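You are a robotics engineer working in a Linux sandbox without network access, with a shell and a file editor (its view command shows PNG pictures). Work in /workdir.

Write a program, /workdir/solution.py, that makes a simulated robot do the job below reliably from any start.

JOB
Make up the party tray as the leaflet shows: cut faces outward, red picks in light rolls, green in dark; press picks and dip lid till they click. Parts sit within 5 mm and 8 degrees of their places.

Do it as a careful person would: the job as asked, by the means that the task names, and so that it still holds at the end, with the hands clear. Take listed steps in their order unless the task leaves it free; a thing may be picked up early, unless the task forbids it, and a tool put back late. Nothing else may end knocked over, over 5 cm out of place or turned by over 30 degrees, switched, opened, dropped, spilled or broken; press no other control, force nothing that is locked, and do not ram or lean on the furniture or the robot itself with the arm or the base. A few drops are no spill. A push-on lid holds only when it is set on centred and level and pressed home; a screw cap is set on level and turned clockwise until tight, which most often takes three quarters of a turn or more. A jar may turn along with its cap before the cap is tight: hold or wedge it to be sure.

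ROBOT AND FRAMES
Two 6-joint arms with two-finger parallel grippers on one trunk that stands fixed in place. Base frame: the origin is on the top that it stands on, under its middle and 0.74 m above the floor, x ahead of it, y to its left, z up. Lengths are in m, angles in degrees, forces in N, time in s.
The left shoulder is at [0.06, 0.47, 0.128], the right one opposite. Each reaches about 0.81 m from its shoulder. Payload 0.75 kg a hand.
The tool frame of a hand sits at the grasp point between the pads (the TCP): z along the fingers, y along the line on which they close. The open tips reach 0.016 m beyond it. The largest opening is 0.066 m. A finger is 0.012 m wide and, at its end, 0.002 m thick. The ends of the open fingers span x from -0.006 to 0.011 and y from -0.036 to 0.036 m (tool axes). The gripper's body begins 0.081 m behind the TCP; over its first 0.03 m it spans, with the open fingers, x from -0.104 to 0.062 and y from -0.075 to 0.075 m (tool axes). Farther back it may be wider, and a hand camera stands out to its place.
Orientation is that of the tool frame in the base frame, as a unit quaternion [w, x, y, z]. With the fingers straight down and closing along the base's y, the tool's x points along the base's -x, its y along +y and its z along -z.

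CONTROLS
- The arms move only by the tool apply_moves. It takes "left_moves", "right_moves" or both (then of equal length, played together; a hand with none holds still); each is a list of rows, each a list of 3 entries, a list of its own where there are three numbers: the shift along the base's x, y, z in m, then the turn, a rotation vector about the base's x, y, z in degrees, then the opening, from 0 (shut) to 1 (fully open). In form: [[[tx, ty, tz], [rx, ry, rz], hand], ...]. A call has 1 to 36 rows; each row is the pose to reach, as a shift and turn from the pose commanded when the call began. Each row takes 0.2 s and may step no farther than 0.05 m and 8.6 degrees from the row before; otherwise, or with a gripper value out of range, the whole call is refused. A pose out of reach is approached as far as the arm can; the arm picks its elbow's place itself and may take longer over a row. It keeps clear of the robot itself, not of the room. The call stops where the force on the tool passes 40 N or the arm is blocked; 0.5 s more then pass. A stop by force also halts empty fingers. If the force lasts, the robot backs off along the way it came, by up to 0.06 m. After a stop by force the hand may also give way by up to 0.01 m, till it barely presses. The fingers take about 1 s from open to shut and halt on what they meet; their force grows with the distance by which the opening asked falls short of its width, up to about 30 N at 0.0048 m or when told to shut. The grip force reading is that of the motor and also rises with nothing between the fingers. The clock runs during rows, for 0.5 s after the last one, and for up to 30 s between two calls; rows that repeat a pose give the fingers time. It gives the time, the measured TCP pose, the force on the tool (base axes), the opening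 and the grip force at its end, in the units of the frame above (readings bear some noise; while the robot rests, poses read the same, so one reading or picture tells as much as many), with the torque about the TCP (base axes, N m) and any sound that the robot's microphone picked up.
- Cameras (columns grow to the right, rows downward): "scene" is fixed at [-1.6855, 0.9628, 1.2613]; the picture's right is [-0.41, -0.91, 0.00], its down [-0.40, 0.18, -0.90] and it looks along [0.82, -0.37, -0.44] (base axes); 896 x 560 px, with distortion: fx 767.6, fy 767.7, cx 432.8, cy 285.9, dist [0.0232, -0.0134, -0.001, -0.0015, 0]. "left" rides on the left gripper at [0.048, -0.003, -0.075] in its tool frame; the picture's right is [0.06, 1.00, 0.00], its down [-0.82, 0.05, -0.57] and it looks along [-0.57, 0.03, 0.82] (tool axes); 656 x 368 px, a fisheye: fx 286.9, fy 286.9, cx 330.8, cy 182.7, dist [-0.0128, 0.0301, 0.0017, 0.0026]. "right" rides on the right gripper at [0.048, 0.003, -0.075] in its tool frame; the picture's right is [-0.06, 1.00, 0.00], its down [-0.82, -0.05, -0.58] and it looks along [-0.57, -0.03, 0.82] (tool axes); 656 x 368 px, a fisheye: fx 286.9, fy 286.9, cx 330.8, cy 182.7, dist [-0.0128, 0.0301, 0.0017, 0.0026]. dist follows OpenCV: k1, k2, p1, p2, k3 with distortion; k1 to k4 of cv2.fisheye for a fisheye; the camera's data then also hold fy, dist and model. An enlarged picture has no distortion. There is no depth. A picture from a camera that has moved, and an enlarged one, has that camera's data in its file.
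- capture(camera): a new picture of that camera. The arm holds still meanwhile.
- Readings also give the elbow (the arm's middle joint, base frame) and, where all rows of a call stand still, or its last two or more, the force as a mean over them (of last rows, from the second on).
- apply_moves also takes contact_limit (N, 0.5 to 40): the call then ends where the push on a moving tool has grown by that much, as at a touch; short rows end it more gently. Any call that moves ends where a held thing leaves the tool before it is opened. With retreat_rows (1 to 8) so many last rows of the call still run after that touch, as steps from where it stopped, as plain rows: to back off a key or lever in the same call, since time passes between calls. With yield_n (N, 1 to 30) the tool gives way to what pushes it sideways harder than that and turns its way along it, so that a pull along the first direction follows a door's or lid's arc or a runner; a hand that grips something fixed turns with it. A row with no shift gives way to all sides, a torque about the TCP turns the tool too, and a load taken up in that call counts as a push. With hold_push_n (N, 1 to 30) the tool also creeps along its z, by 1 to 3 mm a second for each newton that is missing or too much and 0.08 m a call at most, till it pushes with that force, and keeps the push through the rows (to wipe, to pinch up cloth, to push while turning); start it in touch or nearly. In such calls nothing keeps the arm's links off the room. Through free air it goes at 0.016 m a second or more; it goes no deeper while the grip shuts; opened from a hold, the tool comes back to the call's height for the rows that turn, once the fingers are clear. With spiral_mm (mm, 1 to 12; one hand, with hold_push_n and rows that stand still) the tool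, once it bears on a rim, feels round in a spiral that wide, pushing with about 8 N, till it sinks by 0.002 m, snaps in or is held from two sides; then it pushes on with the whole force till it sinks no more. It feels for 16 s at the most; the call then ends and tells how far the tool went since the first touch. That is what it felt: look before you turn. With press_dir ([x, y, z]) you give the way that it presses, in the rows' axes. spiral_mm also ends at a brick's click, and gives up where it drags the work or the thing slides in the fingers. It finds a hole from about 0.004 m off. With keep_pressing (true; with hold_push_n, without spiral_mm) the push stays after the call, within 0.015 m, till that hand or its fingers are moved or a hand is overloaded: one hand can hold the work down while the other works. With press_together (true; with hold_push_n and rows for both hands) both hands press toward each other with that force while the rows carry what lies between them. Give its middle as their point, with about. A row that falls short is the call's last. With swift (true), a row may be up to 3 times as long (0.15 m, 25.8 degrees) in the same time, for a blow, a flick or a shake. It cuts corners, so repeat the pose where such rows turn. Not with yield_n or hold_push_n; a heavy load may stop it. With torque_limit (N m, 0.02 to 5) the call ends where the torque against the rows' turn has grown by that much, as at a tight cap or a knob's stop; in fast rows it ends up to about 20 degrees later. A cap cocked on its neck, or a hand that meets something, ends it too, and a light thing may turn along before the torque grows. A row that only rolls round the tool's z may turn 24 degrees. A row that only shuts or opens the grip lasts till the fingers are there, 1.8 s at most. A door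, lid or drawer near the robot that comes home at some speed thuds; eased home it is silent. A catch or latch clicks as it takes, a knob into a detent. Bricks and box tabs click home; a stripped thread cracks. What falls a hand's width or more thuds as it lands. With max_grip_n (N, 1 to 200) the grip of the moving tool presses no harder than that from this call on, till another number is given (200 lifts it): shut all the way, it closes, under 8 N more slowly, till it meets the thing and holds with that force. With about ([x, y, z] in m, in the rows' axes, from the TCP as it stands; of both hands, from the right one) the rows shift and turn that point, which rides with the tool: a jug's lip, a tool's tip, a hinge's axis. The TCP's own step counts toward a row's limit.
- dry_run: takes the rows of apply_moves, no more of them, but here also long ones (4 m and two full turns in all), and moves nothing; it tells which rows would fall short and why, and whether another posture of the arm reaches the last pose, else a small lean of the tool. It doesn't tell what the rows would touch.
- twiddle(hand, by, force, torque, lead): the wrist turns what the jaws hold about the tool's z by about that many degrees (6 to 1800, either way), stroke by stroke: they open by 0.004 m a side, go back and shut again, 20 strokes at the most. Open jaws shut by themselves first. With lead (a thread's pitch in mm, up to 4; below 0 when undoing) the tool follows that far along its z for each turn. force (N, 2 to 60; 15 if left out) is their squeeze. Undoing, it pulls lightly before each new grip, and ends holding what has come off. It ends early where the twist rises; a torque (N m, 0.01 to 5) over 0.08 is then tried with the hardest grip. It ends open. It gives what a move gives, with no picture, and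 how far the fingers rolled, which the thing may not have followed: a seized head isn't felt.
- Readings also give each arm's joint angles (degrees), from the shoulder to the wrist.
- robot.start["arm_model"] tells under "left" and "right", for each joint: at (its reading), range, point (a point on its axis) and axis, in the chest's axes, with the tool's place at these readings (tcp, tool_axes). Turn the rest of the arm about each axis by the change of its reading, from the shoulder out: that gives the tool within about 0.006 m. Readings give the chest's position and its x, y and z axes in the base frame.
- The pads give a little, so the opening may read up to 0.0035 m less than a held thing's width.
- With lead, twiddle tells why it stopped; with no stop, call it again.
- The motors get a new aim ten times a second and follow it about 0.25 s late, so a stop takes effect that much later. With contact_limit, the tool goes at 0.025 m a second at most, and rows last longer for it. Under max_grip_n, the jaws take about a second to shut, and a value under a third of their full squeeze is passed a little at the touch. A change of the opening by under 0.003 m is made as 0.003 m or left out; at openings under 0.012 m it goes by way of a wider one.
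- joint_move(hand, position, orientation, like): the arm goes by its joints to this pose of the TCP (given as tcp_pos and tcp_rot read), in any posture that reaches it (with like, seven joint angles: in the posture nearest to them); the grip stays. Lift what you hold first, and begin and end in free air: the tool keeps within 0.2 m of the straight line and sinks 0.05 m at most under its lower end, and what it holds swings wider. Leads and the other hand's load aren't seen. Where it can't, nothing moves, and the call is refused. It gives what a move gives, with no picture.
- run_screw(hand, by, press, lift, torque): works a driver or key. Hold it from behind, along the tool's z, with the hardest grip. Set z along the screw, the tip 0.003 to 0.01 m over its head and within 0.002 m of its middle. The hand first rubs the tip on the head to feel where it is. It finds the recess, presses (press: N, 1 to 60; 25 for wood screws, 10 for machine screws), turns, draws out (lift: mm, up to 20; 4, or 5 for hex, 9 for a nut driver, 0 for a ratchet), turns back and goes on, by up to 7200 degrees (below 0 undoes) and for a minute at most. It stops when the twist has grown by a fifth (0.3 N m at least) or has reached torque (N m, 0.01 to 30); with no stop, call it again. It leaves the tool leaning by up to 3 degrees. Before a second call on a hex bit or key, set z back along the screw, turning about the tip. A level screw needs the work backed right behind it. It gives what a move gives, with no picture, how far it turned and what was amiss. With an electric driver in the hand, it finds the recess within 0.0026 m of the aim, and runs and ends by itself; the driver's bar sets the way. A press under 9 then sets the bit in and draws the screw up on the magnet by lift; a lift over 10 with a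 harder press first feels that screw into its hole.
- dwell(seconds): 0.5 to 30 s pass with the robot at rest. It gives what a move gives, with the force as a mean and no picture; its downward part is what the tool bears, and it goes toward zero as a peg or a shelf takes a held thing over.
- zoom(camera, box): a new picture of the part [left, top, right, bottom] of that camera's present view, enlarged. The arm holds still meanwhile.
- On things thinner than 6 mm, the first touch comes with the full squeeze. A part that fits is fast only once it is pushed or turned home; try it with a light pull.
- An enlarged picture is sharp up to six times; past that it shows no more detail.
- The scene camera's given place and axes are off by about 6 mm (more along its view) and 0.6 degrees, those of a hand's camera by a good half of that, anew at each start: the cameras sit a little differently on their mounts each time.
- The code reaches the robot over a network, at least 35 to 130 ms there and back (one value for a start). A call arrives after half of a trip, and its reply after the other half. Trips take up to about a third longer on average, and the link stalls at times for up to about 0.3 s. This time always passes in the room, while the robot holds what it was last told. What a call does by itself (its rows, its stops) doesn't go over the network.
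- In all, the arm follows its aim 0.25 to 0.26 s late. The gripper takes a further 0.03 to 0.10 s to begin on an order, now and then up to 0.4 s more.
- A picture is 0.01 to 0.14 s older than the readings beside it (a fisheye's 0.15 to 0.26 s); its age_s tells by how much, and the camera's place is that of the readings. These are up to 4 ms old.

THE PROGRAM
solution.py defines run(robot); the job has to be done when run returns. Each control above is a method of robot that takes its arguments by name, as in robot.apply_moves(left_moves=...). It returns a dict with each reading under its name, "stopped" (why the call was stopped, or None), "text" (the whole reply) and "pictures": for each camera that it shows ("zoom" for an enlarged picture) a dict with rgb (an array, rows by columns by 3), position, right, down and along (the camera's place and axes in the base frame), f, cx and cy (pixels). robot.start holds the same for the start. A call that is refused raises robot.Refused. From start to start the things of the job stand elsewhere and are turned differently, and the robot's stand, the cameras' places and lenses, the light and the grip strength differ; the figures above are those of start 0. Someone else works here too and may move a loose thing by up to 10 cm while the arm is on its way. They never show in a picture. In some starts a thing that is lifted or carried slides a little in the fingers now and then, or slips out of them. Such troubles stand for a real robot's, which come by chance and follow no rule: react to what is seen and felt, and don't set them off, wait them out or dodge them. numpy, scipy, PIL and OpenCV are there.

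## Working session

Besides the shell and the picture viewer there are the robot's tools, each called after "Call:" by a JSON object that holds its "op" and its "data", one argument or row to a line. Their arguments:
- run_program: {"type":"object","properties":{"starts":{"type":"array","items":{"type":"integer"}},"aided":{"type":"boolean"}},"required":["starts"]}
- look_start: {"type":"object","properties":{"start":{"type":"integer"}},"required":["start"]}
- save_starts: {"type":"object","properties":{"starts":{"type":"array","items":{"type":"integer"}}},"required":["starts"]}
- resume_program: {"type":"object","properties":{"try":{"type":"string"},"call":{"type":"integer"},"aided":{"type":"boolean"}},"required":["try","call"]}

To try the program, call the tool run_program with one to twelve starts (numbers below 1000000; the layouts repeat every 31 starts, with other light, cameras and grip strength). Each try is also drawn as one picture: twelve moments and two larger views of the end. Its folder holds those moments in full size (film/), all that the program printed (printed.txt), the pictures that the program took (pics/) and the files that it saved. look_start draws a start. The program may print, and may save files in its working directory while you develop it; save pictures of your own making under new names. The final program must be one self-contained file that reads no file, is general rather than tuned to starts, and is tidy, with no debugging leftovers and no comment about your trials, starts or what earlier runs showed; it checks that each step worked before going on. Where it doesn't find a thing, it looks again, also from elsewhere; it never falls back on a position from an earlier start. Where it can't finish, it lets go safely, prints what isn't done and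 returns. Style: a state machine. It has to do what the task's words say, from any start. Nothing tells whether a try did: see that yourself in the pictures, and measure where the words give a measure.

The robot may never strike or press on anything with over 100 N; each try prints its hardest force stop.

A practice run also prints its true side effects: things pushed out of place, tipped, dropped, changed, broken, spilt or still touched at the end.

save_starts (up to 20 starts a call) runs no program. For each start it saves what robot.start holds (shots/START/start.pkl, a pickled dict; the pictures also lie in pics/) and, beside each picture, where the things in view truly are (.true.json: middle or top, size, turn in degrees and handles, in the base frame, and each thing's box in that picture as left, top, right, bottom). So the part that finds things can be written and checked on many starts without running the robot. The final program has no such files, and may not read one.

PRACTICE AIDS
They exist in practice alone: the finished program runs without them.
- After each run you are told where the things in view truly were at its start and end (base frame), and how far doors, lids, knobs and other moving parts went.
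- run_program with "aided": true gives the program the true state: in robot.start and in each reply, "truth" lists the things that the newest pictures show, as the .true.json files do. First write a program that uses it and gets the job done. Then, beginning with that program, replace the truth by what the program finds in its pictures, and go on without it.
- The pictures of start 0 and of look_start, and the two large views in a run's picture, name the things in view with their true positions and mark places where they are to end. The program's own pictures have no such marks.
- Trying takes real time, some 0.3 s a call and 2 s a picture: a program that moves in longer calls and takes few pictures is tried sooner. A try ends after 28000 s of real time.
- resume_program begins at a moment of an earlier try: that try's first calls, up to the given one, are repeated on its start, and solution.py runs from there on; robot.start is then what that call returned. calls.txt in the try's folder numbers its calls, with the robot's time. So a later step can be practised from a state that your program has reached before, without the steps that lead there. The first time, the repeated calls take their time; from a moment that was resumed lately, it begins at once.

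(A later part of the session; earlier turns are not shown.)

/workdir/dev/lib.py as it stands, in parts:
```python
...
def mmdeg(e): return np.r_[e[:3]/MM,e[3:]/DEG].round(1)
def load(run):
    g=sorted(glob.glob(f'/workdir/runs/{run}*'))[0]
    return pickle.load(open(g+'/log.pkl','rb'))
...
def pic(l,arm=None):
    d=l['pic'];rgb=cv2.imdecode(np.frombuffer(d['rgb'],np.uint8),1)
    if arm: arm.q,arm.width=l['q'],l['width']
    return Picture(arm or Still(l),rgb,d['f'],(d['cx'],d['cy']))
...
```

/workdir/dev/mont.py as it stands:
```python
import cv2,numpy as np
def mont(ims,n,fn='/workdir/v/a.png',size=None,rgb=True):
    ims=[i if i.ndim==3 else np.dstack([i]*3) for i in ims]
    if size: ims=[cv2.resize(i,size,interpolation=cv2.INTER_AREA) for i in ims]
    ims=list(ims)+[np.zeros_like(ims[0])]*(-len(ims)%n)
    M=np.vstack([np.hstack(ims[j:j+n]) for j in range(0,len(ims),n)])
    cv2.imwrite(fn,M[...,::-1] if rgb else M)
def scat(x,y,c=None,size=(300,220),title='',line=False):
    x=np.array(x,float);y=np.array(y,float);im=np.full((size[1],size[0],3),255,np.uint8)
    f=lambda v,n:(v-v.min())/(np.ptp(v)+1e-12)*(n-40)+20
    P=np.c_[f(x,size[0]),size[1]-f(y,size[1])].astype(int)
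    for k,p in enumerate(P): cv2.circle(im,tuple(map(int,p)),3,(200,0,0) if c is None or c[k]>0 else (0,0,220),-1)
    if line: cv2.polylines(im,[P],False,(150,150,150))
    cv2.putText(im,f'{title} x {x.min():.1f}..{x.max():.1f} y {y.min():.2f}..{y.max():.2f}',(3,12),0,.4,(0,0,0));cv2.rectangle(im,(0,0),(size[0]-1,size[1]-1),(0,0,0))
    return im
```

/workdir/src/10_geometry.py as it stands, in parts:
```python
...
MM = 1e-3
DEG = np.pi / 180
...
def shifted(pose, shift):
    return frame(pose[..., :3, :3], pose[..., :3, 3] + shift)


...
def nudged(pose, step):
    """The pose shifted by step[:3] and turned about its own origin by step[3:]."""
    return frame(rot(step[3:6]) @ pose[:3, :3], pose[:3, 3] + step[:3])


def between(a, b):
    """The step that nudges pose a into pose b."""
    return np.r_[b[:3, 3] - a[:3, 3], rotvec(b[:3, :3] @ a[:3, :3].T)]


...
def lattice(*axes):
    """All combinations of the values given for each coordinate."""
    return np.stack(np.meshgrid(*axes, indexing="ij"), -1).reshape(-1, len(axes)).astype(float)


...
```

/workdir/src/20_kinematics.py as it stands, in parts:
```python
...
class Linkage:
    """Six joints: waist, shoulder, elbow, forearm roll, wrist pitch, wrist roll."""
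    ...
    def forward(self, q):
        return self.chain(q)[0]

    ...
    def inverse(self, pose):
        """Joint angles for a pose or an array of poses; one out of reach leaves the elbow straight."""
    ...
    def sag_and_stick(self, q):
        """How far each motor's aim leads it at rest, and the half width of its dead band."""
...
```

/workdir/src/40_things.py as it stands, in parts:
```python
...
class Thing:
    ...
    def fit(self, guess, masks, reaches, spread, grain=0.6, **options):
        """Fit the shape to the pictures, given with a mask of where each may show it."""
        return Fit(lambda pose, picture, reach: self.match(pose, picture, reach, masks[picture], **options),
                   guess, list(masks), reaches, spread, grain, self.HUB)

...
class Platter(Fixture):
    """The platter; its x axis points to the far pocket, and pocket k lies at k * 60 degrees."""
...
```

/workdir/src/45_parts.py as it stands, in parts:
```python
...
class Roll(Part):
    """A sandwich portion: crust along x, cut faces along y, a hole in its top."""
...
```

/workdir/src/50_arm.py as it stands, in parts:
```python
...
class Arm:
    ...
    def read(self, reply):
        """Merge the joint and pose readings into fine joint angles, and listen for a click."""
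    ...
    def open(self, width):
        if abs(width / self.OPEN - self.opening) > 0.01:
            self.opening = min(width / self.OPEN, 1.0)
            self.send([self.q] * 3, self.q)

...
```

View /workdir/v/a.png

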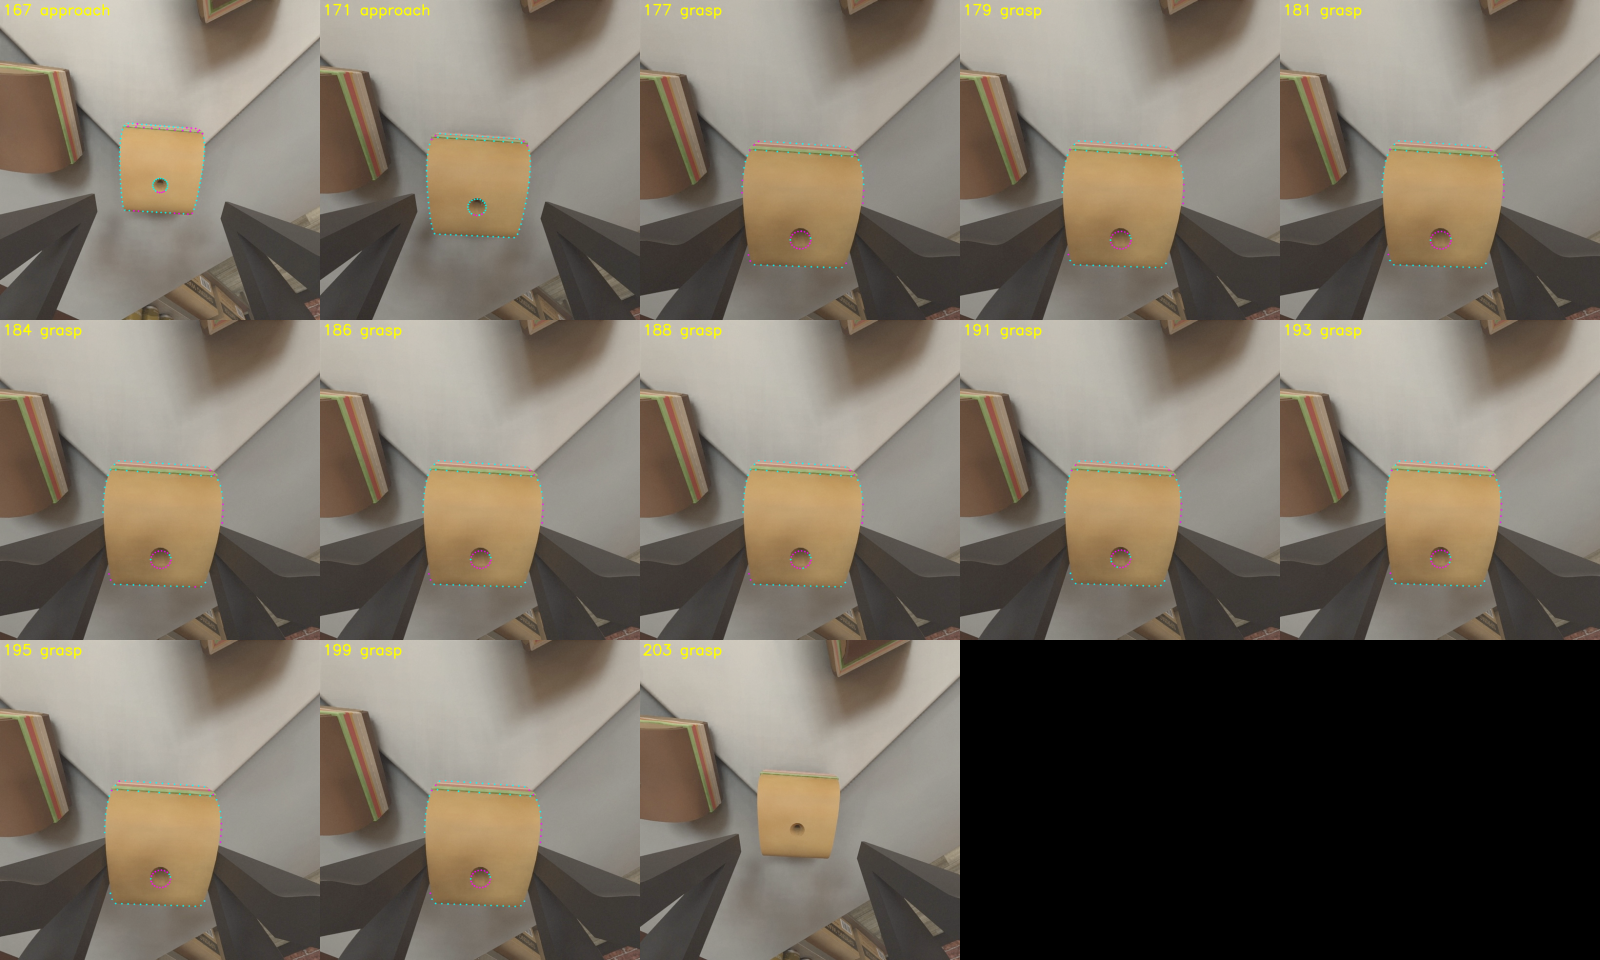

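```bash
cd /workdir && cat > dev/aim.py <<'E'
import sys
exec(open('/workdir/dev/lib.py').read())
g=sorted(glob.glob(f'/workdir/runs/{sys.argv[1]}*'))[0]
S=pickle.load(open(g+'/sent.pkl','rb'));st=pickle.load(open('/workdir/shots/3/start.pkl','rb'))
C={}
for s in S:
    L=Linkage(st,s['side'])
    c=C.get(s['side'],L.forward(s['start']))
    c=nudged(c,between(L.forward(s['start']),L.forward(s['aims'][-1])));C[s['side']]=c
    sag,stick=L.sag_and_stick(s['q'])
    lead=L.inverse(c)-s['q']-sag
    print(s['n'],s['side'][0],s['state'][:5].ljust(5),len(s['aims']),'moved',((s['q']-s['q0'])/DEG).round(1),'lead-sag',(lead/DEG).round(2),'assumed',((s['aims'][-1]-s['q']-sag)/DEG).round(2),'st2',round(stick[1]/DEG,2))
E
python3 dev/aim.py 020; ls runs/012*; sed -n 1,40p dev/e7.py
```

```text
164 l appro 6 moved [-0.  -1.  -4.1  0.1  5.2 -0.4] lead-sag [ 0.16 -0.98 -0.07  0.1   0.01  0.17] assumed [ 0.16 -0.98 -0.07  0.1   0.01  0.17] st2 0.83
165 l appro 27 moved [ 66.8 -17.6  29.5   1.4 -12.5 -62.6] lead-sag [ 0.22 -0.45  0.2  -0.23  0.07 -0.05] assumed [ 0.2  -0.38  0.12 -0.28  0.16 -0.33] st2 0.69
166 l appro 3 moved [ 0.  -0.   0.1  0.  -0.1 -0.2] lead-sag [ 0.22 -0.42  0.15 -0.23  0.2   0.17] assumed [-0.    0.98  0.45 -0.    0.2   0.22] st2 0.69
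168 l appro 5 moved [ 0.1  2.3  1.9 -1.  -3.1  1.1] lead-sag [ 0.38  1.11  0.03 -0.48  0.29  0.5 ] assumed [ 0.29  0.82  0.21 -0.11 -0.09  0.17] st2 0.7
169 l appro 5 moved [ 0.4  0.1  0.1 -0.1 -0.1  0.6] lead-sag [ 0.1   1.04 -0.09 -0.02  0.38 -0.1 ] assumed [-0.15  0.63  0.18  0.3  -0.08 -0.45] st2 0.7
170 l appro 5 moved [-0.   0.1 -0.2  0.   0.4 -0.2] lead-sag [-0.38  0.95 -0.61  0.05  0.39 -0.73] assumed [-0.35  0.6  -0.22  0.23 -0.16 -0.49] st2 0.7
172 l grasp 7 moved [-0.6  2.   2.   0.5 -4.6 -1.4] lead-sag [-0.26  0.66  0.6   0.11 -0.35 -0.04] assumed [-0.02  0.42  0.92  0.21 -0.58  0.53] st2 0.7
173 l grasp 5 moved [ 0.  -0.2  0.7  0.3 -0.5  0.5] lead-sag [ 0.1  -0.65  0.28 -0.11  0.09  0.39] assumed [ 0.23 -0.61 -0.03 -0.07  0.26  0.29] st2 0.7
174 l grasp 5 moved [-0.  -0.1  0.2  0.  -0.2  0.2] lead-sag [ 0.12 -0.51  0.08 -0.14  0.27  0.15] assumed [ 0.02  1.11  0.29 -0.04  0.26 -0.25] st2 0.7
175 l grasp 7 moved [ 0.  -1.9 -2.2 -0.   4.6 -0. ] lead-sag [ 0.1  -0.71 -0.5  -0.43  0.29  0.16] assumed [ 0.12 -0.9  -0.28 -0.16 -0.14  0.19] st2 0.69
182 l grasp 5 moved [ 0.  -0.2 -0.  -0.   0.   0. ] lead-sag [ 0.09 -0.53 -0.42 -0.42  0.24  0.16] assumed [-0.01  1.17  0.52  0.02  0.06 -0.01] st2 0.69
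189 l grasp 5 moved [-0.  -0.1 -0.   0.  -0.  -0. ] lead-sag [ 0.09 -0.48 -0.4  -0.43  0.25  0.16] assumed [ 0.    1.01  0.52 -0.01  0.09  0.  ] st2 0.69
196 l grasp 5 moved [ -0.    7.  -16.3  -0.3   9.2  -0.1] lead-sag [-0.44  1.01 -1.06 -0.12  0.9  -0.35] assumed [-0.41  0.81 -0.94  0.15  0.79 -0.32] st2 0.76
197 l grasp 5 moved [-0.2 -6.7 15.8  0.7 -8.8 -0.2] lead-sag [-0.02 -0.61  0.25 -0.19  0.07  0.23] assumed [ 0.33 -0.77  0.88 -0.24 -0.62  0.48] st2 0.7
200 l grasp 7 moved [ 0.   1.6  1.9 -0.5 -3.5  0.3] lead-sag [ 0.16  0.65  0.56 -0.42 -0.1   0.3 ] assumed [ 0.31  0.56  0.61 -0.06 -0.34  0.19] st2 0.7
201 l grasp 3 moved [-0.   0.   0.1  0.  -0.  -0. ] lead-sag [ 0.18  0.64  0.41 -0.43 -0.07  0.31] assumed [ 0.02  0.97  0.36 -0.01  0.11  0.01] st2 0.7
202 l grasp 7 moved [ 0.2 -4.  -4.2 -0.   7.9 -0. ] lead-sag [ 0.22 -0.59 -0.63 -0.02  0.66  0.38] assumed [ 0.17 -0.53 -0.74  0.25  0.55  0.27] st2 0.69
204 l grasp 6 moved [ 0.  -1.8 -3.7  0.   5.5  0.1] lead-sag [ 0.21 -0.39 -0.66 -0.29  0.45  0.3 ] assumed [ 0.12 -0.5  -0.31 -0.13 -0.04  0.09] st2 0.68
205 l grasp 27 moved [-82.7  14.3 -20.4   2.    6.  -41. ] lead-sag [ 0.02  1.47 -0.93 -0.15  0.22  0.3 ] assumed [-0.2   1.39 -0.85  0.15  0.19  0.02] st2 0.79
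206 l grasp 7 moved [  0.    3.7   6.6  -0.  -10.3   0.2] lead-sag [-0.07  1.19 -0.36 -0.04  0.27 -0.08] assumed [-0.22  0.49  0.34  0.27  0.17 -0.59] st2 0.8
207 l grasp 7 moved [-0.1  1.5  2.   0.4 -3.4 -1. ] lead-sag [-0.03  1.18 -0.06 -0.23  0.01  0.27] assumed [-0.09  0.8   0.59 -0.02 -0.44  0.19] st2 0.8
208 l grasp 3 moved [-0.   0.1  0.  -0.  -0.  -0. ] lead-sag [-0.03  1.06 -0.07 -0.22  0.05  0.28] assumed [0.01 1.04 0.49 0.   0.12 0.  ] st2 0.8
209 l grasp 7 moved [-0.1 -3.1 -6.8 -0.3  9.9  0.6] lead-sag [ 0.09 -0.97  0.15 -0.31  0.    0.38] assumed [-0.02 -1.24  0.51  0.04 -0.2   0.02] st2 0.8
210 l grasp 19 moved [ 47.2 -27.9  18.1  -1.1   9.5  47.9] lead-sag [ 0.23 -0.37  0.29 -0.22  0.3   0.01] assumed [-0.09 -0.49  0.27 -0.18  0.27 -0.29] st2 0.6
211 l grasp 16 moved [ 46.1 -27.8  18.1  -1.1   9.6  46.2] lead-sag [ 0.69 -0.13  0.37 -0.05  0.23  0.62] assumed [ 0.83 -0.32  0.24 -0.28  0.27  0.98] st2 0.36
calls.txt
film
film.png
log.pkl
pics
printed.txt
solution.py
def run(robot):
    A=Arm(robot,'left');K=A.links
    cmd=[A.q.copy()]
    def go(aims):
        A.send(aims,cmd[0]);cmd[0]=aims[-1].copy()
    def big(q):
        n=int(A.rows_between(cmd[0],q,.12))+4
        go([cmd[0]+(q-cmd[0])*t for t in np.linspace(0,1,n+1)[1:]])
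    for ci,(p,yaw,lean) in enumerate([([.33,.25,.2],-40,0),([.42,-.03,.16],-55,35)]):
        q=K.inverse(frame(downward(yaw*DEG,lean*DEG),p));big(q)
        for s in [1]*16+[-1]*22+[1]*22:
            go([cmd[0]+s*.1*DEG]*2)
            LOG.append(dict(ci=ci,tag='stair',cmd=cmd[0],q=A.q))
        rng=np.random.default_rng(0)
        for k in range(14):
            c=q+rng.uniform(-1,1,6)*.7*DEG
            st=K.sag_and_stick(c)[1]
            go([c+st*a*(-1)**j*m for j,a in enumerate(np.linspace(1.6,.6,10)) for m in (0,1,1)]+[c])
            LOG.append(dict(ci=ci,tag='dither',cmd=cmd[0],q=A.q))
    save(robot)
```

```bash
cd /workdir && python3 - <<'E'
exec(open('/workdir/dev/lib.py').read())
LOG,st=load('012')
L=[l for l in LOG if l['ci']==0 and l['tag']=='stair']
q0=L[0]['cmd']
for l in L: print(((l['cmd']-q0)/DEG)[0].round(1),((l['q']-q0)/DEG).round(2),((l['cmd']-l['q'])/DEG).round(2))
E
```

```text
0.0 [ 0.16  0.63 -0.22 -0.92  0.34  0.15] [-0.16 -0.63  0.22  0.92 -0.34 -0.15]
0.1 [ 0.37  0.63 -0.21 -0.81  0.42  0.45] [-0.27 -0.53  0.31  0.91 -0.32 -0.35]
0.2 [ 0.41  0.62 -0.13 -0.8   0.39  0.46] [-0.21 -0.42  0.33  1.   -0.19 -0.26]
0.3 [ 0.68  0.6  -0.07 -0.78  0.63  0.87] [-0.38 -0.3   0.37  1.08 -0.33 -0.57]
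0.4 [ 0.69  0.63 -0.03 -0.49  1.03  0.86] [-0.29 -0.23  0.43  0.89 -0.63 -0.46]
0.5 [ 0.87  0.64  0.15 -0.47  1.    1.16] [-0.37 -0.14  0.35  0.97 -0.5  -0.66]
0.6 [ 1.1   0.64  0.18 -0.51  1.04  1.27] [-0.5  -0.04  0.42  1.11 -0.44 -0.67]
0.7 [ 1.11  0.6   0.18 -0.23  1.22  1.36] [-0.41  0.1   0.52  0.93 -0.52 -0.66]
0.8 [ 1.25  0.62  0.36 -0.02  1.2   1.47] [-0.45  0.18  0.44  0.82 -0.4  -0.67]
0.9 [1.28 0.62 0.5  0.   1.55 1.5 ] [-0.38  0.28  0.4   0.9  -0.65 -0.6 ]
1.0 [ 1.6   0.57  0.8  -0.04  1.34  1.81] [-0.6   0.43  0.2   1.04 -0.34 -0.81]
1.1 [1.56 0.62 0.77 0.21 1.43 1.84] [-0.46  0.48  0.33  0.89 -0.33 -0.74]
1.2 [1.59 0.74 0.8  0.19 1.46 1.92] [-0.39  0.46  0.4   1.01 -0.26 -0.72]
1.3 [1.57 0.95 0.82 0.42 1.95 1.66] [-0.27  0.35  0.48  0.88 -0.65 -0.36]
1.4 [1.74 0.98 1.01 0.46 1.79 1.64] [-0.34  0.42  0.39  0.94 -0.39 -0.24]
1.5 [1.9  0.96 1.09 0.43 1.81 1.87] [-0.4   0.54  0.41  1.07 -0.31 -0.37]
1.4 [1.89 0.97 1.11 0.61 1.86 1.86] [-0.49  0.43  0.29  0.79 -0.46 -0.46]
1.3 [1.9  0.98 1.09 0.62 1.92 1.86] [-0.6   0.32  0.21  0.68 -0.62 -0.56]
1.2 [1.92 1.   1.09 0.31 1.91 1.88] [-0.72  0.2   0.11  0.89 -0.71 -0.68]
1.1 [1.78 0.99 1.12 0.31 1.71 1.66] [-0.68  0.11 -0.02  0.79 -0.61 -0.56]
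1.0 [1.64 1.   1.01 0.34 1.76 1.48] [-0.64  0.   -0.01  0.66 -0.76 -0.48]
0.9 [1.56 0.94 0.93 0.31 1.74 1.34] [-0.66 -0.04 -0.03  0.59 -0.84 -0.44]
0.8 [1.55 0.98 0.92 0.01 1.61 1.28] [-0.75 -0.18 -0.12  0.79 -0.81 -0.48]
0.7 [ 1.32  1.02  0.91 -0.    1.34  1.23] [-0.62 -0.32 -0.21  0.7  -0.64 -0.53]
0.6 [ 1.26  1.03  0.87 -0.01  1.22  1.15] [-0.66 -0.43 -0.27  0.61 -0.62 -0.55]
0.5 [1.02 1.03 0.5  0.   1.24 0.93] [-0.52 -0.53 -0.    0.5  -0.74 -0.43]
0.4 [0.88 1.01 0.54 0.01 1.16 0.76] [-0.48 -0.61 -0.14  0.39 -0.76 -0.36]
0.3 [ 0.9   0.97  0.49 -0.3   1.04  0.74] [-0.6  -0.67 -0.19  0.6  -0.74 -0.44]
0.2 [ 0.78  0.94  0.   -0.35  1.16  0.63] [-0.58 -0.74  0.2   0.55 -0.96 -0.43]
0.1 [ 0.78  0.75 -0.   -0.72  0.93  0.64] [-0.68 -0.65  0.1   0.82 -0.83 -0.54]
0.0 [ 0.78  0.75 -0.   -0.72  0.93  0.64] [-0.78 -0.75  0.    0.72 -0.93 -0.64]
-0.1 [ 0.61  0.42 -0.01 -0.78  0.26  0.46] [-0.71 -0.52 -0.09  0.68 -0.36 -0.56]
-0.2 [ 0.39  0.42 -0.   -0.79  0.26  0.25] [-0.59 -0.62 -0.2   0.59 -0.46 -0.45]
-0.3 [ 0.15  0.45 -0.12 -0.74  0.23  0.03] [-0.45 -0.75 -0.18  0.44 -0.53 -0.33]
-0.4 [ 0.11  0.28 -0.11 -1.1   0.14 -0.03] [-0.51 -0.68 -0.29  0.7  -0.54 -0.37]
-0.5 [ 0.16  0.25 -0.29 -1.1   0.14  0.05] [-0.66 -0.75 -0.21  0.6  -0.64 -0.55]
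-0.6 [ 0.08  0.23 -0.32 -1.39  0.08 -0.04] [-0.68 -0.83 -0.28  0.79 -0.68 -0.56]
-0.7 [-0.22  0.06 -0.47 -1.42 -0.17 -0.45] [-0.48 -0.76 -0.23  0.72 -0.53 -0.25]
-0.6 [-0.21 -0.12 -0.47 -1.41 -0.27 -0.33] [-0.39 -0.48 -0.13  0.81 -0.33 -0.27]
-0.5 [-0.18 -0.12 -0.53 -1.41  0.   -0.26] [-0.32 -0.38  0.03  0.91 -0.5  -0.24]
-0.4 [-0.11 -0.13 -0.51 -1.23 -0.11 -0.07] [-0.29 -0.27  0.11  0.83 -0.29 -0.33]
-0.3 [-0.11 -0.1  -0.49 -1.2  -0.08 -0.07] [-0.19 -0.2   0.19  0.9  -0.22 -0.23]
-0.2 [ 0.12 -0.13 -0.49 -1.2   0.05  0.24] [-0.32 -0.07  0.29  1.   -0.25 -0.44]
-0.1 [ 0.17 -0.12 -0.45 -1.03  0.19  0.32] [-0.27  0.02  0.35  0.93 -0.29 -0.42]
0.0 [ 0.34 -0.13 -0.21 -1.01  0.22  0.56] [-0.34  0.13  0.21  1.01 -0.22 -0.56]
0.1 [ 0.38 -0.13 -0.2  -0.8   0.32  0.63] [-0.28  0.23  0.3   0.9  -0.22 -0.53]
0.2 [ 0.78 -0.15 -0.12 -0.79  0.61  1.07] [-0.58  0.35  0.32  0.99 -0.41 -0.87]
0.3 [ 0.93 -0.14  0.19 -0.66  0.49  1.25] [-0.63  0.44  0.11  0.96 -0.19 -0.95]
0.4 [ 0.93 -0.13  0.18 -0.65  0.7   1.25] [-0.53  0.53  0.22  1.05 -0.3  -0.85]
0.5 [ 1.06 -0.11  0.18 -0.63  0.68  1.36] [-0.56  0.61  0.32  1.13 -0.18 -0.86]
0.6 [ 1.11  0.07  0.22 -0.37  1.03  1.37] [-0.51  0.53  0.38  0.97 -0.43 -0.77]
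0.7 [ 1.07  0.07  0.41 -0.38  1.05  1.35] [-0.37  0.63  0.29  1.08 -0.35 -0.65]
0.8 [ 1.1   0.36  0.39 -0.09  1.45  1.42] [-0.3   0.44  0.41  0.89 -0.65 -0.62]
0.9 [ 1.31  0.39  0.43 -0.07  1.44  1.56] [-0.41  0.51  0.47  0.97 -0.54 -0.66]
1.0 [ 1.57  0.59  0.49 -0.09  1.41  1.9 ] [-0.57  0.41  0.51  1.09 -0.41 -0.9 ]
1.1 [1.59 0.69 0.51 0.21 1.72 1.96] [-0.49  0.41  0.59  0.89 -0.62 -0.86]
1.2 [1.68 0.65 1.2  0.19 1.64 2.06] [-0.48  0.55  0.    1.01 -0.44 -0.86]
1.3 [1.68 0.65 1.2  0.39 1.63 1.82] [-0.38  0.65  0.1   0.91 -0.33 -0.52]
1.4 [1.85 0.95 1.16 0.41 1.72 2.07] [-0.45  0.45  0.24  0.99 -0.32 -0.67]
1.5 [1.97 0.95 1.32 0.56 1.73 2.23] [-0.47  0.55  0.18  0.94 -0.23 -0.73]
```

```bash
cd /workdir && cat > dev/f1.py <<'E'
import sys
exec(open('/workdir/dev/lib.py').read())
LOG,_=load(sys.argv[1]);pl=Platter('p');base=None
for l in LOG:
    for t in l.get('things',[]):
        if t['name']!='platter': continue
        if base is None: pl.pose=t['before'];base=pl.level
        p=pic(l);m={p:cv2.imdecode(np.frombuffer(t['mask'],np.uint8),0)}
        out=[]
        for reaches,sp in (((8,5,3,2),.003),((4,3,2,1.5),.0015),((2.5,2,1.5),.0015)):
            f=pl.fit(base,m,reaches,[sp]*3+[.004,.004,.02],.7);out.append(f'{f.share:.2f}/{f.count:3d} {mmdeg(between(base,f.pose))[:3]}')
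        fs=[pl.fit(shifted(base,d*MM),m,(3,2,1.5),[.002]*3+[.004,.004,.02],.7) for d in lattice([-2,0,2],[-2,0,2],[-2,0,2])]
        f=max(fs,key=lambda f:f.count)
        print(l['call'],l['side'][0],l['tag'][:5],' | '.join(out),'|| best',f'{f.share:.2f}/{f.count}',mmdeg(between(base,f.pose)))
E
python3 dev/f1.py 019
```

```text
49 r carry 0.90/171 [0.9 2.  1.5] | 0.93/176 [0.9 1.9 1.5] | 0.93/177 [0.9 1.9 1.5] || best 0.98/186 [ 1.   2.2  1.4 -0.  -0.2 -0.1]
52 r line_ 0.62/ 46 [0.2 1.2 2.6] | 0.79/ 62 [ 0.5 -0.1  0.9] | 0.82/ 64 [ 0.5 -0.   0.8] || best 0.93/69 [ 0.5  1.8  1.5 -0.1 -0.1 -0.1]
54 r line_ 0.68/ 52 [0.  1.2 2.4] | 0.82/ 63 [ 0.3 -0.1  0.9] | 0.84/ 65 [ 0.4 -0.   0.9] || best 0.95/71 [ 0.3  1.7  1.3 -0.1 -0.1 -0.3]
65 r carry 0.81/142 [1.6 1.2 1.3] | 0.85/148 [1.6 1.2 1.2] | 0.84/148 [1.6 1.1 1.2] || best 0.90/158 [ 1.6  1.3  1.2 -0.2 -0.3 -0. ]
74 r line_ 0.62/ 50 [0.1 1.2 2.6] | 0.80/ 65 [0.4 0.1 1. ] | 0.80/ 65 [0.4 0.1 1. ] || best 0.92/76 [ 0.4  1.8  1.5 -0.1 -0.2 -0.1]
76 r line_ 0.78/ 57 [0.2 1.8 1.9] | 0.78/ 56 [0.2 0.  1. ] | 0.79/ 57 [0.2 0.  1. ] || best 0.93/69 [ 0.2  1.9  1.6 -0.1 -0.1 -0.2]
81 r check 0.65/102 [0.1 1.5 2.3] | 0.85/135 [0.5 1.1 1.2] | 0.84/133 [0.5 1.  1.2] || best 0.97/152 [ 0.5  2.   1.5 -0.  -0.3 -0.1]
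99 r carry 0.86/144 [0.6 1.7 1.6] | 0.90/151 [0.6 1.6 1.6] | 0.86/144 [0.5 1.2 1.4] || best 0.96/162 [ 0.8  2.   1.5 -0.  -0.2 -0. ]
105 r line_ 0.72/ 84 [0.6 0.4 1.2] | 0.92/108 [0.6 0.2 0.9] | 0.89/105 [0.6 0.2 0.8] || best 0.97/112 [ 0.6  1.8  1.3 -0.1 -0.2 -0.2]
109 r line_ 0.77/ 88 [0.6 0.2 1.3] | 0.86/ 98 [0.5 0.  1. ] | 0.89/101 [0.6 0.1 1.1] || best 0.90/103 [ 0.8  1.4  1.3 -0.1 -0.1 -0.2]
114 r check 0.81/144 [0.5 1.7 1.7] | 0.87/154 [0.5 1.3 1.4] | 0.87/155 [0.5 1.2 1.3] || best 0.96/172 [ 0.5  2.2  1.5 -0.1 -0.2 -0.1]
118 l press 0.87/194 [-0.6 -0.6  0.2] | 0.88/197 [-0.6 -0.5  0.1] | 0.88/197 [-0.6 -0.5  0.1] || best 0.89/198 [-0.6 -0.5  0.1 -0.1  0.2 -0.1]
129 l check 0.88/172 [-0.6 -0.8 -0.1] | 0.90/176 [-0.6 -0.7 -0.1] | 0.90/176 [-0.6 -0.7 -0.1] || best 0.90/178 [-0.6 -0.7 -0.2 -0.1  0.2 -0.1]
146 l carry 0.97/ 68 [ 0.   0.  -0.1] | 0.97/ 68 [ 0.   0.  -0.1] | 0.97/ 68 [ 0.   0.  -0.1] || best 0.96/69 [ 0.   0.   0.1 -0.  -0.   0. ]
152 l line_ 0.98/ 90 [ 0.   0.4 -0.1] | 0.99/ 91 [ 0.   0.4 -0.1] | 0.99/ 91 [ 0.   0.4 -0.1] || best 0.99/91 [-0.   0.3 -0.2 -0.   0.   0.1]
154 l line_ 0.98/ 92 [-0.1  0.4  0.1] | 1.00/ 94 [-0.1  0.4  0. ] | 1.00/ 94 [-0.1  0.4  0. ] || best 1.00/95 [-0.1  0.4 -0.  -0.   0.   0.1]
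163 l check 0.99/132 [0.2 0.2 0.2] | 0.98/131 [0.2 0.2 0.2] | 0.98/131 [0.2 0.2 0.2] || best 1.00/133 [ 0.2  0.2  0.1 -0.1  0.   0. ]
176 l carry 0.90/ 65 [-0.8  0.3 -0.1] | 0.90/ 65 [-0.7  0.3 -0.1] | 0.90/ 65 [-0.7  0.3 -0.1] || best 0.92/66 [-0.8  0.3 -0.2  0.   0.  -0.1]
180 l line_ 0.90/ 83 [-0.9  0.5 -0.1] | 0.91/ 84 [-0.9  0.5 -0.1] | 0.91/ 84 [-0.9  0.5 -0.1] || best 0.91/84 [-0.9  0.5 -0.1  0.1  0.1 -0.1]
182 l line_ 0.87/ 81 [-0.8  0.5 -0.1] | 0.87/ 81 [-0.7  0.5 -0.1] | 0.87/ 81 [-0.7  0.5 -0.1] || best 0.89/83 [-0.7  0.4 -0.2  0.1  0.1 -0. ]
188 l check 0.91/126 [-0.9  0.7 -0. ] | 0.92/129 [-0.9  0.7  0. ] | 0.92/129 [-0.9  0.7  0. ] || best 0.93/130 [-1.   0.7  0.   0.   0.1 -0.1]
203 l carry 0.90/ 74 [0.3 0.4 0.6] | 0.95/ 81 [ 0.7 -0.1 -0.2] | 0.95/ 82 [ 0.7 -0.1 -0.2] || best 0.95/82 [ 0.7 -0.2 -0.2 -0.  -0.   0.1]
210 l line_ 0.90/ 47 [0.4 0.1 0.1] | 0.90/ 47 [0.4 0.1 0.1] | 0.90/ 47 [0.4 0.1 0.1] || best 0.90/47 [ 0.4  0.1 -0.  -0.   0.   0. ]
214 l line_ 0.92/ 34 [0.2 0.5 0.2] | 0.92/ 34 [0.2 0.5 0.1] | 0.92/ 34 [0.2 0.5 0.1] || best 0.92/35 [ 0.3  0.4 -0.1 -0.   0.   0.1]
223 l carry 0.96/ 81 [ 0.6  0.  -0.1] | 0.96/ 81 [ 0.6  0.  -0.1] | 0.96/ 81 [ 0.6  0.  -0.1] || best 0.96/81 [ 0.6  0.  -0.2 -0.  -0.   0.1]
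229 l line_ 0.98/ 43 [ 0.2  0.4 -0. ] | 0.95/ 42 [ 0.1  0.4 -0. ] | 0.95/ 42 [ 0.1  0.4 -0. ] || best 0.98/43 [ 0.1  0.4 -0.   0.   0.   0. ]
231 l line_ 0.95/ 38 [0.3 0.3 0.1] | 0.95/ 38 [0.3 0.3 0.1] | 0.95/ 38 [0.3 0.3 0.1] || best 0.95/39 [ 0.3  0.2  0.1  0.   0.  -0. ]
235 l check 0.85/ 58 [0.3 0.3 0.1] | 0.85/ 58 [0.3 0.3 0.1] | 0.85/ 58 [0.3 0.3 0.1] || best 0.84/59 [0.2 0.3 0.2 0.  0.  0. ]
250 l carry 0.93/ 56 [-0.8  0.   0. ] | 0.93/ 56 [-0.8  0.   0.1] | 0.93/ 56 [-0.8  0.   0.1] || best 0.97/58 [-0.8  0.1  0.1  0.   0.   0. ]
256 l line_ 0.91/ 51 [-0.9  0.3  0.3] | 0.91/ 51 [-0.9  0.3  0.3] | 0.89/ 50 [-0.9  0.3  0.3] || best 0.91/52 [-0.9  0.3  0.1 -0.   0.1  0. ]
258 l line_ 0.90/ 54 [-1.  0. -0.] | 0.88/ 53 [-1.  0. -0.] | 0.90/ 54 [-1.  0. -0.] || best 0.90/54 [-1.1 -0.1  0.  -0.1  0.  -0. ]
268 l check 0.80/ 69 [-0.8 -0.   0.2] | 0.81/ 70 [-0.7 -0.   0.2] | 0.81/ 70 [-0.7 -0.   0.2] || best 0.82/71 [-0.7  0.   0.  -0.   0.1  0. ]
288 l carry 0.97/ 57 [ 0.8 -1.4  0.2] | 0.97/ 57 [ 0.8 -1.3  0.3] | 0.97/ 57 [ 0.8 -1.3  0.3] || best 0.98/61 [ 0.7 -1.3  0.5  0.  -0.  -0.2]
292 l line_ 1.00/ 68 [ 0.4 -0.7 -0.1] | 1.00/ 68 [ 0.4 -0.7 -0.1] | 1.00/ 68 [ 0.4 -0.7 -0.1] || best 1.00/71 [ 0.4 -0.7 -0.2 -0.   0.  -0.1]
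296 l line_ 1.00/ 75 [ 0.6 -0.8  0.2] | 1.00/ 75 [ 0.6 -0.9  0.2] | 1.00/ 75 [ 0.6 -0.8  0.2] || best 1.00/75 [ 0.5 -0.9  0.  -0.  -0.  -0.1]
```

```bash
cd /workdir && cat > dev/f2.py <<'E'
import sys
exec(open('/workdir/dev/lib.py').read())
for run in sys.argv[1:]:
  LOG,_=load(run);R=Roll('r')
  for l in LOG:
    for t in l.get('things',[]):
        if 'roll' not in t['name'] or not t['held']: continue
        p=pic(l);m={p:cv2.imdecode(np.frombuffer(t['mask'],np.uint8),0)};ax=0 if t['squash'][0,0]<1 else 1;size=(.0562,.049)[ax]
        out=[]
        for w in np.arange(-8,2.1,1)*MM+size:
            R.squash=np.eye(4);R.squash[ax,ax]=w/size
            f=R.fit(t['after'],m,(6,4,2.5,2),[.003]*3+[.05]*3,.9);out.append((f.share,w,f))
        b=max(out,key=lambda o:o[0])
        print(l['call'],ax,'read',l['width'],'best',round(b[1],4),' '.join(f'{o[0]:.2f}' for o in out),mmdeg(between(t['after'],b[2].pose)))
E
python3 dev/f2.py 019 020
```

```text
146 1 read 0.0453 best 0.044 0.50 0.63 0.84 0.84 0.76 0.77 0.73 0.62 0.65 0.57 0.65 [-0.1  0.   1.8 -1.3 -0.  -0. ]
152 1 read 0.0453 best 0.044 0.52 0.63 0.81 0.83 0.68 0.80 0.76 0.59 0.60 0.60 0.56 [-0.3  0.1  2.1 -1.5  0.1 -0.1]
154 1 read 0.0453 best 0.043 0.52 0.66 0.84 0.82 0.65 0.79 0.77 0.67 0.65 0.63 0.60 [ 0.   0.1  2.8 -2.1 -0.3  0.2]
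176 1 read 0.0456 best 0.044 0.49 0.52 0.63 0.85 0.82 0.81 0.81 0.68 0.57 0.45 0.49 [-0.2 -0.2  0.7 -0.5 -0.3 -0.1]
180 1 read 0.0456 best 0.044 0.60 0.59 0.70 0.85 0.85 0.68 0.81 0.57 0.52 0.48 0.46 [-0.2 -0.2  0.5 -0.4 -0.4  0. ]
182 1 read 0.0455 best 0.044 0.69 0.67 0.74 0.84 0.83 0.80 0.79 0.64 0.52 0.48 0.49 [-0.1  0.   0.5 -0.2 -0.3  0.1]
203 0 read 0.0502 best 0.0522 0.61 0.62 0.69 0.89 0.92 0.72 0.62 0.57 0.48 0.44 0.41 [ 0.  -0.3 -0.5  0.1  0.4 -0.4]
210 0 read 0.0502 best 0.0522 0.66 0.66 0.71 0.89 0.91 0.75 0.62 0.56 0.48 0.43 0.48 [ 0.1 -0.3 -0.5  0.1  0.3 -0.4]
214 0 read 0.0501 best 0.0512 0.63 0.60 0.70 0.85 0.84 0.73 0.66 0.53 0.51 0.47 0.48 [ 0.  -0.1 -0.1  0.2  0.2 -0.4]
223 0 read 0.0501 best 0.0522 0.66 0.56 0.67 0.85 0.91 0.71 0.63 0.57 0.49 0.49 0.41 [ 0.1 -0.2 -0.6  0.3  0.4 -0.3]
229 0 read 0.0501 best 0.0522 0.63 0.63 0.65 0.81 0.86 0.77 0.62 0.55 0.49 0.51 0.52 [ 0.  -0.2 -0.7  0.7  0.6 -0.3]
231 0 read 0.0501 best 0.0522 0.66 0.62 0.69 0.88 0.92 0.73 0.60 0.52 0.47 0.48 0.49 [ 0.1 -0.2 -0.8  0.8  0.7 -0.1]
250 1 read 0.0443 best 0.045 0.61 0.58 0.77 0.63 0.78 0.70 0.56 0.55 0.61 0.57 0.48 [ 0.1 -0.1 -1.  -0.3  0.1 -0. ]
256 1 read 0.0443 best 0.043 0.63 0.60 0.79 0.71 0.76 0.62 0.57 0.56 0.56 0.49 0.46 [-0.2 -0.2  2.1  0.3 -0.5  0. ]
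258 1 read 0.0443 best 0.045 0.61 0.63 0.71 0.72 0.74 0.62 0.61 0.56 0.49 0.54 0.43 [ 0.2 -0.1 -0.8 -0.3  0.1 -0.1]
288 1 read 0.0465 best 0.044 0.59 0.71 0.80 0.84 0.82 0.69 0.59 0.55 0.49 0.46 0.46 [ 0.  -0.4 -0.3 -0.5 -0.4 -0. ]
292 1 read 0.0464 best 0.044 0.51 0.71 0.85 0.91 0.84 0.66 0.51 0.58 0.60 0.52 0.51 [ 0.2 -0.2 -0.4 -0.5 -0.6  0. ]
296 1 read 0.0465 best 0.044 0.56 0.68 0.83 0.90 0.80 0.61 0.58 0.55 0.52 0.55 0.49 [ 0.3  0.1 -0.1 -0.1 -0.5 -0.4]
177 1 read 0.0444 best 0.044 0.60 0.61 0.73 0.75 0.66 0.57 0.49 0.49 0.48 0.44 0.43 [-0.2 -0.1  0.2 -0.1  0.1 -0. ]
179 1 read 0.0444 best 0.044 0.60 0.61 0.71 0.74 0.65 0.56 0.49 0.51 0.50 0.44 0.44 [-0.1  0.   0.2  0.2  0.1 -0.1]
181 1 read 0.0444 best 0.044 0.60 0.61 0.72 0.73 0.63 0.54 0.51 0.52 0.44 0.44 0.43 [-0.2  0.1  0.2  0.2  0.1  0.1]
184 1 read 0.044 best 0.043 0.63 0.58 0.73 0.68 0.62 0.57 0.49 0.49 0.49 0.43 0.44 [-0.7  0.6  0.5  0.9  0.8  0.2]
186 1 read 0.044 best 0.043 0.59 0.61 0.73 0.70 0.66 0.54 0.49 0.49 0.51 0.43 0.43 [-0.9  0.7  0.5  1.   0.9  0.4]
188 1 read 0.044 best 0.043 0.49 0.57 0.73 0.70 0.65 0.57 0.48 0.49 0.48 0.43 0.44 [-0.8  0.7  0.5  1.   0.9  0.4]
191 1 read 0.043 best 0.042 0.62 0.74 0.70 0.65 0.51 0.51 0.51 0.48 0.44 0.46 0.46 [-0.6  0.4  0.5  0.9  0.6  0.2]
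193 1 read 0.043 best 0.042 0.60 0.73 0.68 0.66 0.52 0.53 0.50 0.52 0.45 0.44 0.44 [-0.6  0.4  0.5  0.8  0.6  0.2]
195 1 read 0.043 best 0.042 0.59 0.74 0.68 0.63 0.56 0.54 0.50 0.49 0.46 0.45 0.44 [-0.6  0.4  0.5  0.7  0.6  0.2]
199 1 read 0.043 best 0.042 0.60 0.73 0.68 0.62 0.53 0.51 0.50 0.48 0.44 0.46 0.44 [-0.5  0.3  0.5  0.7  0.5  0.2]
```

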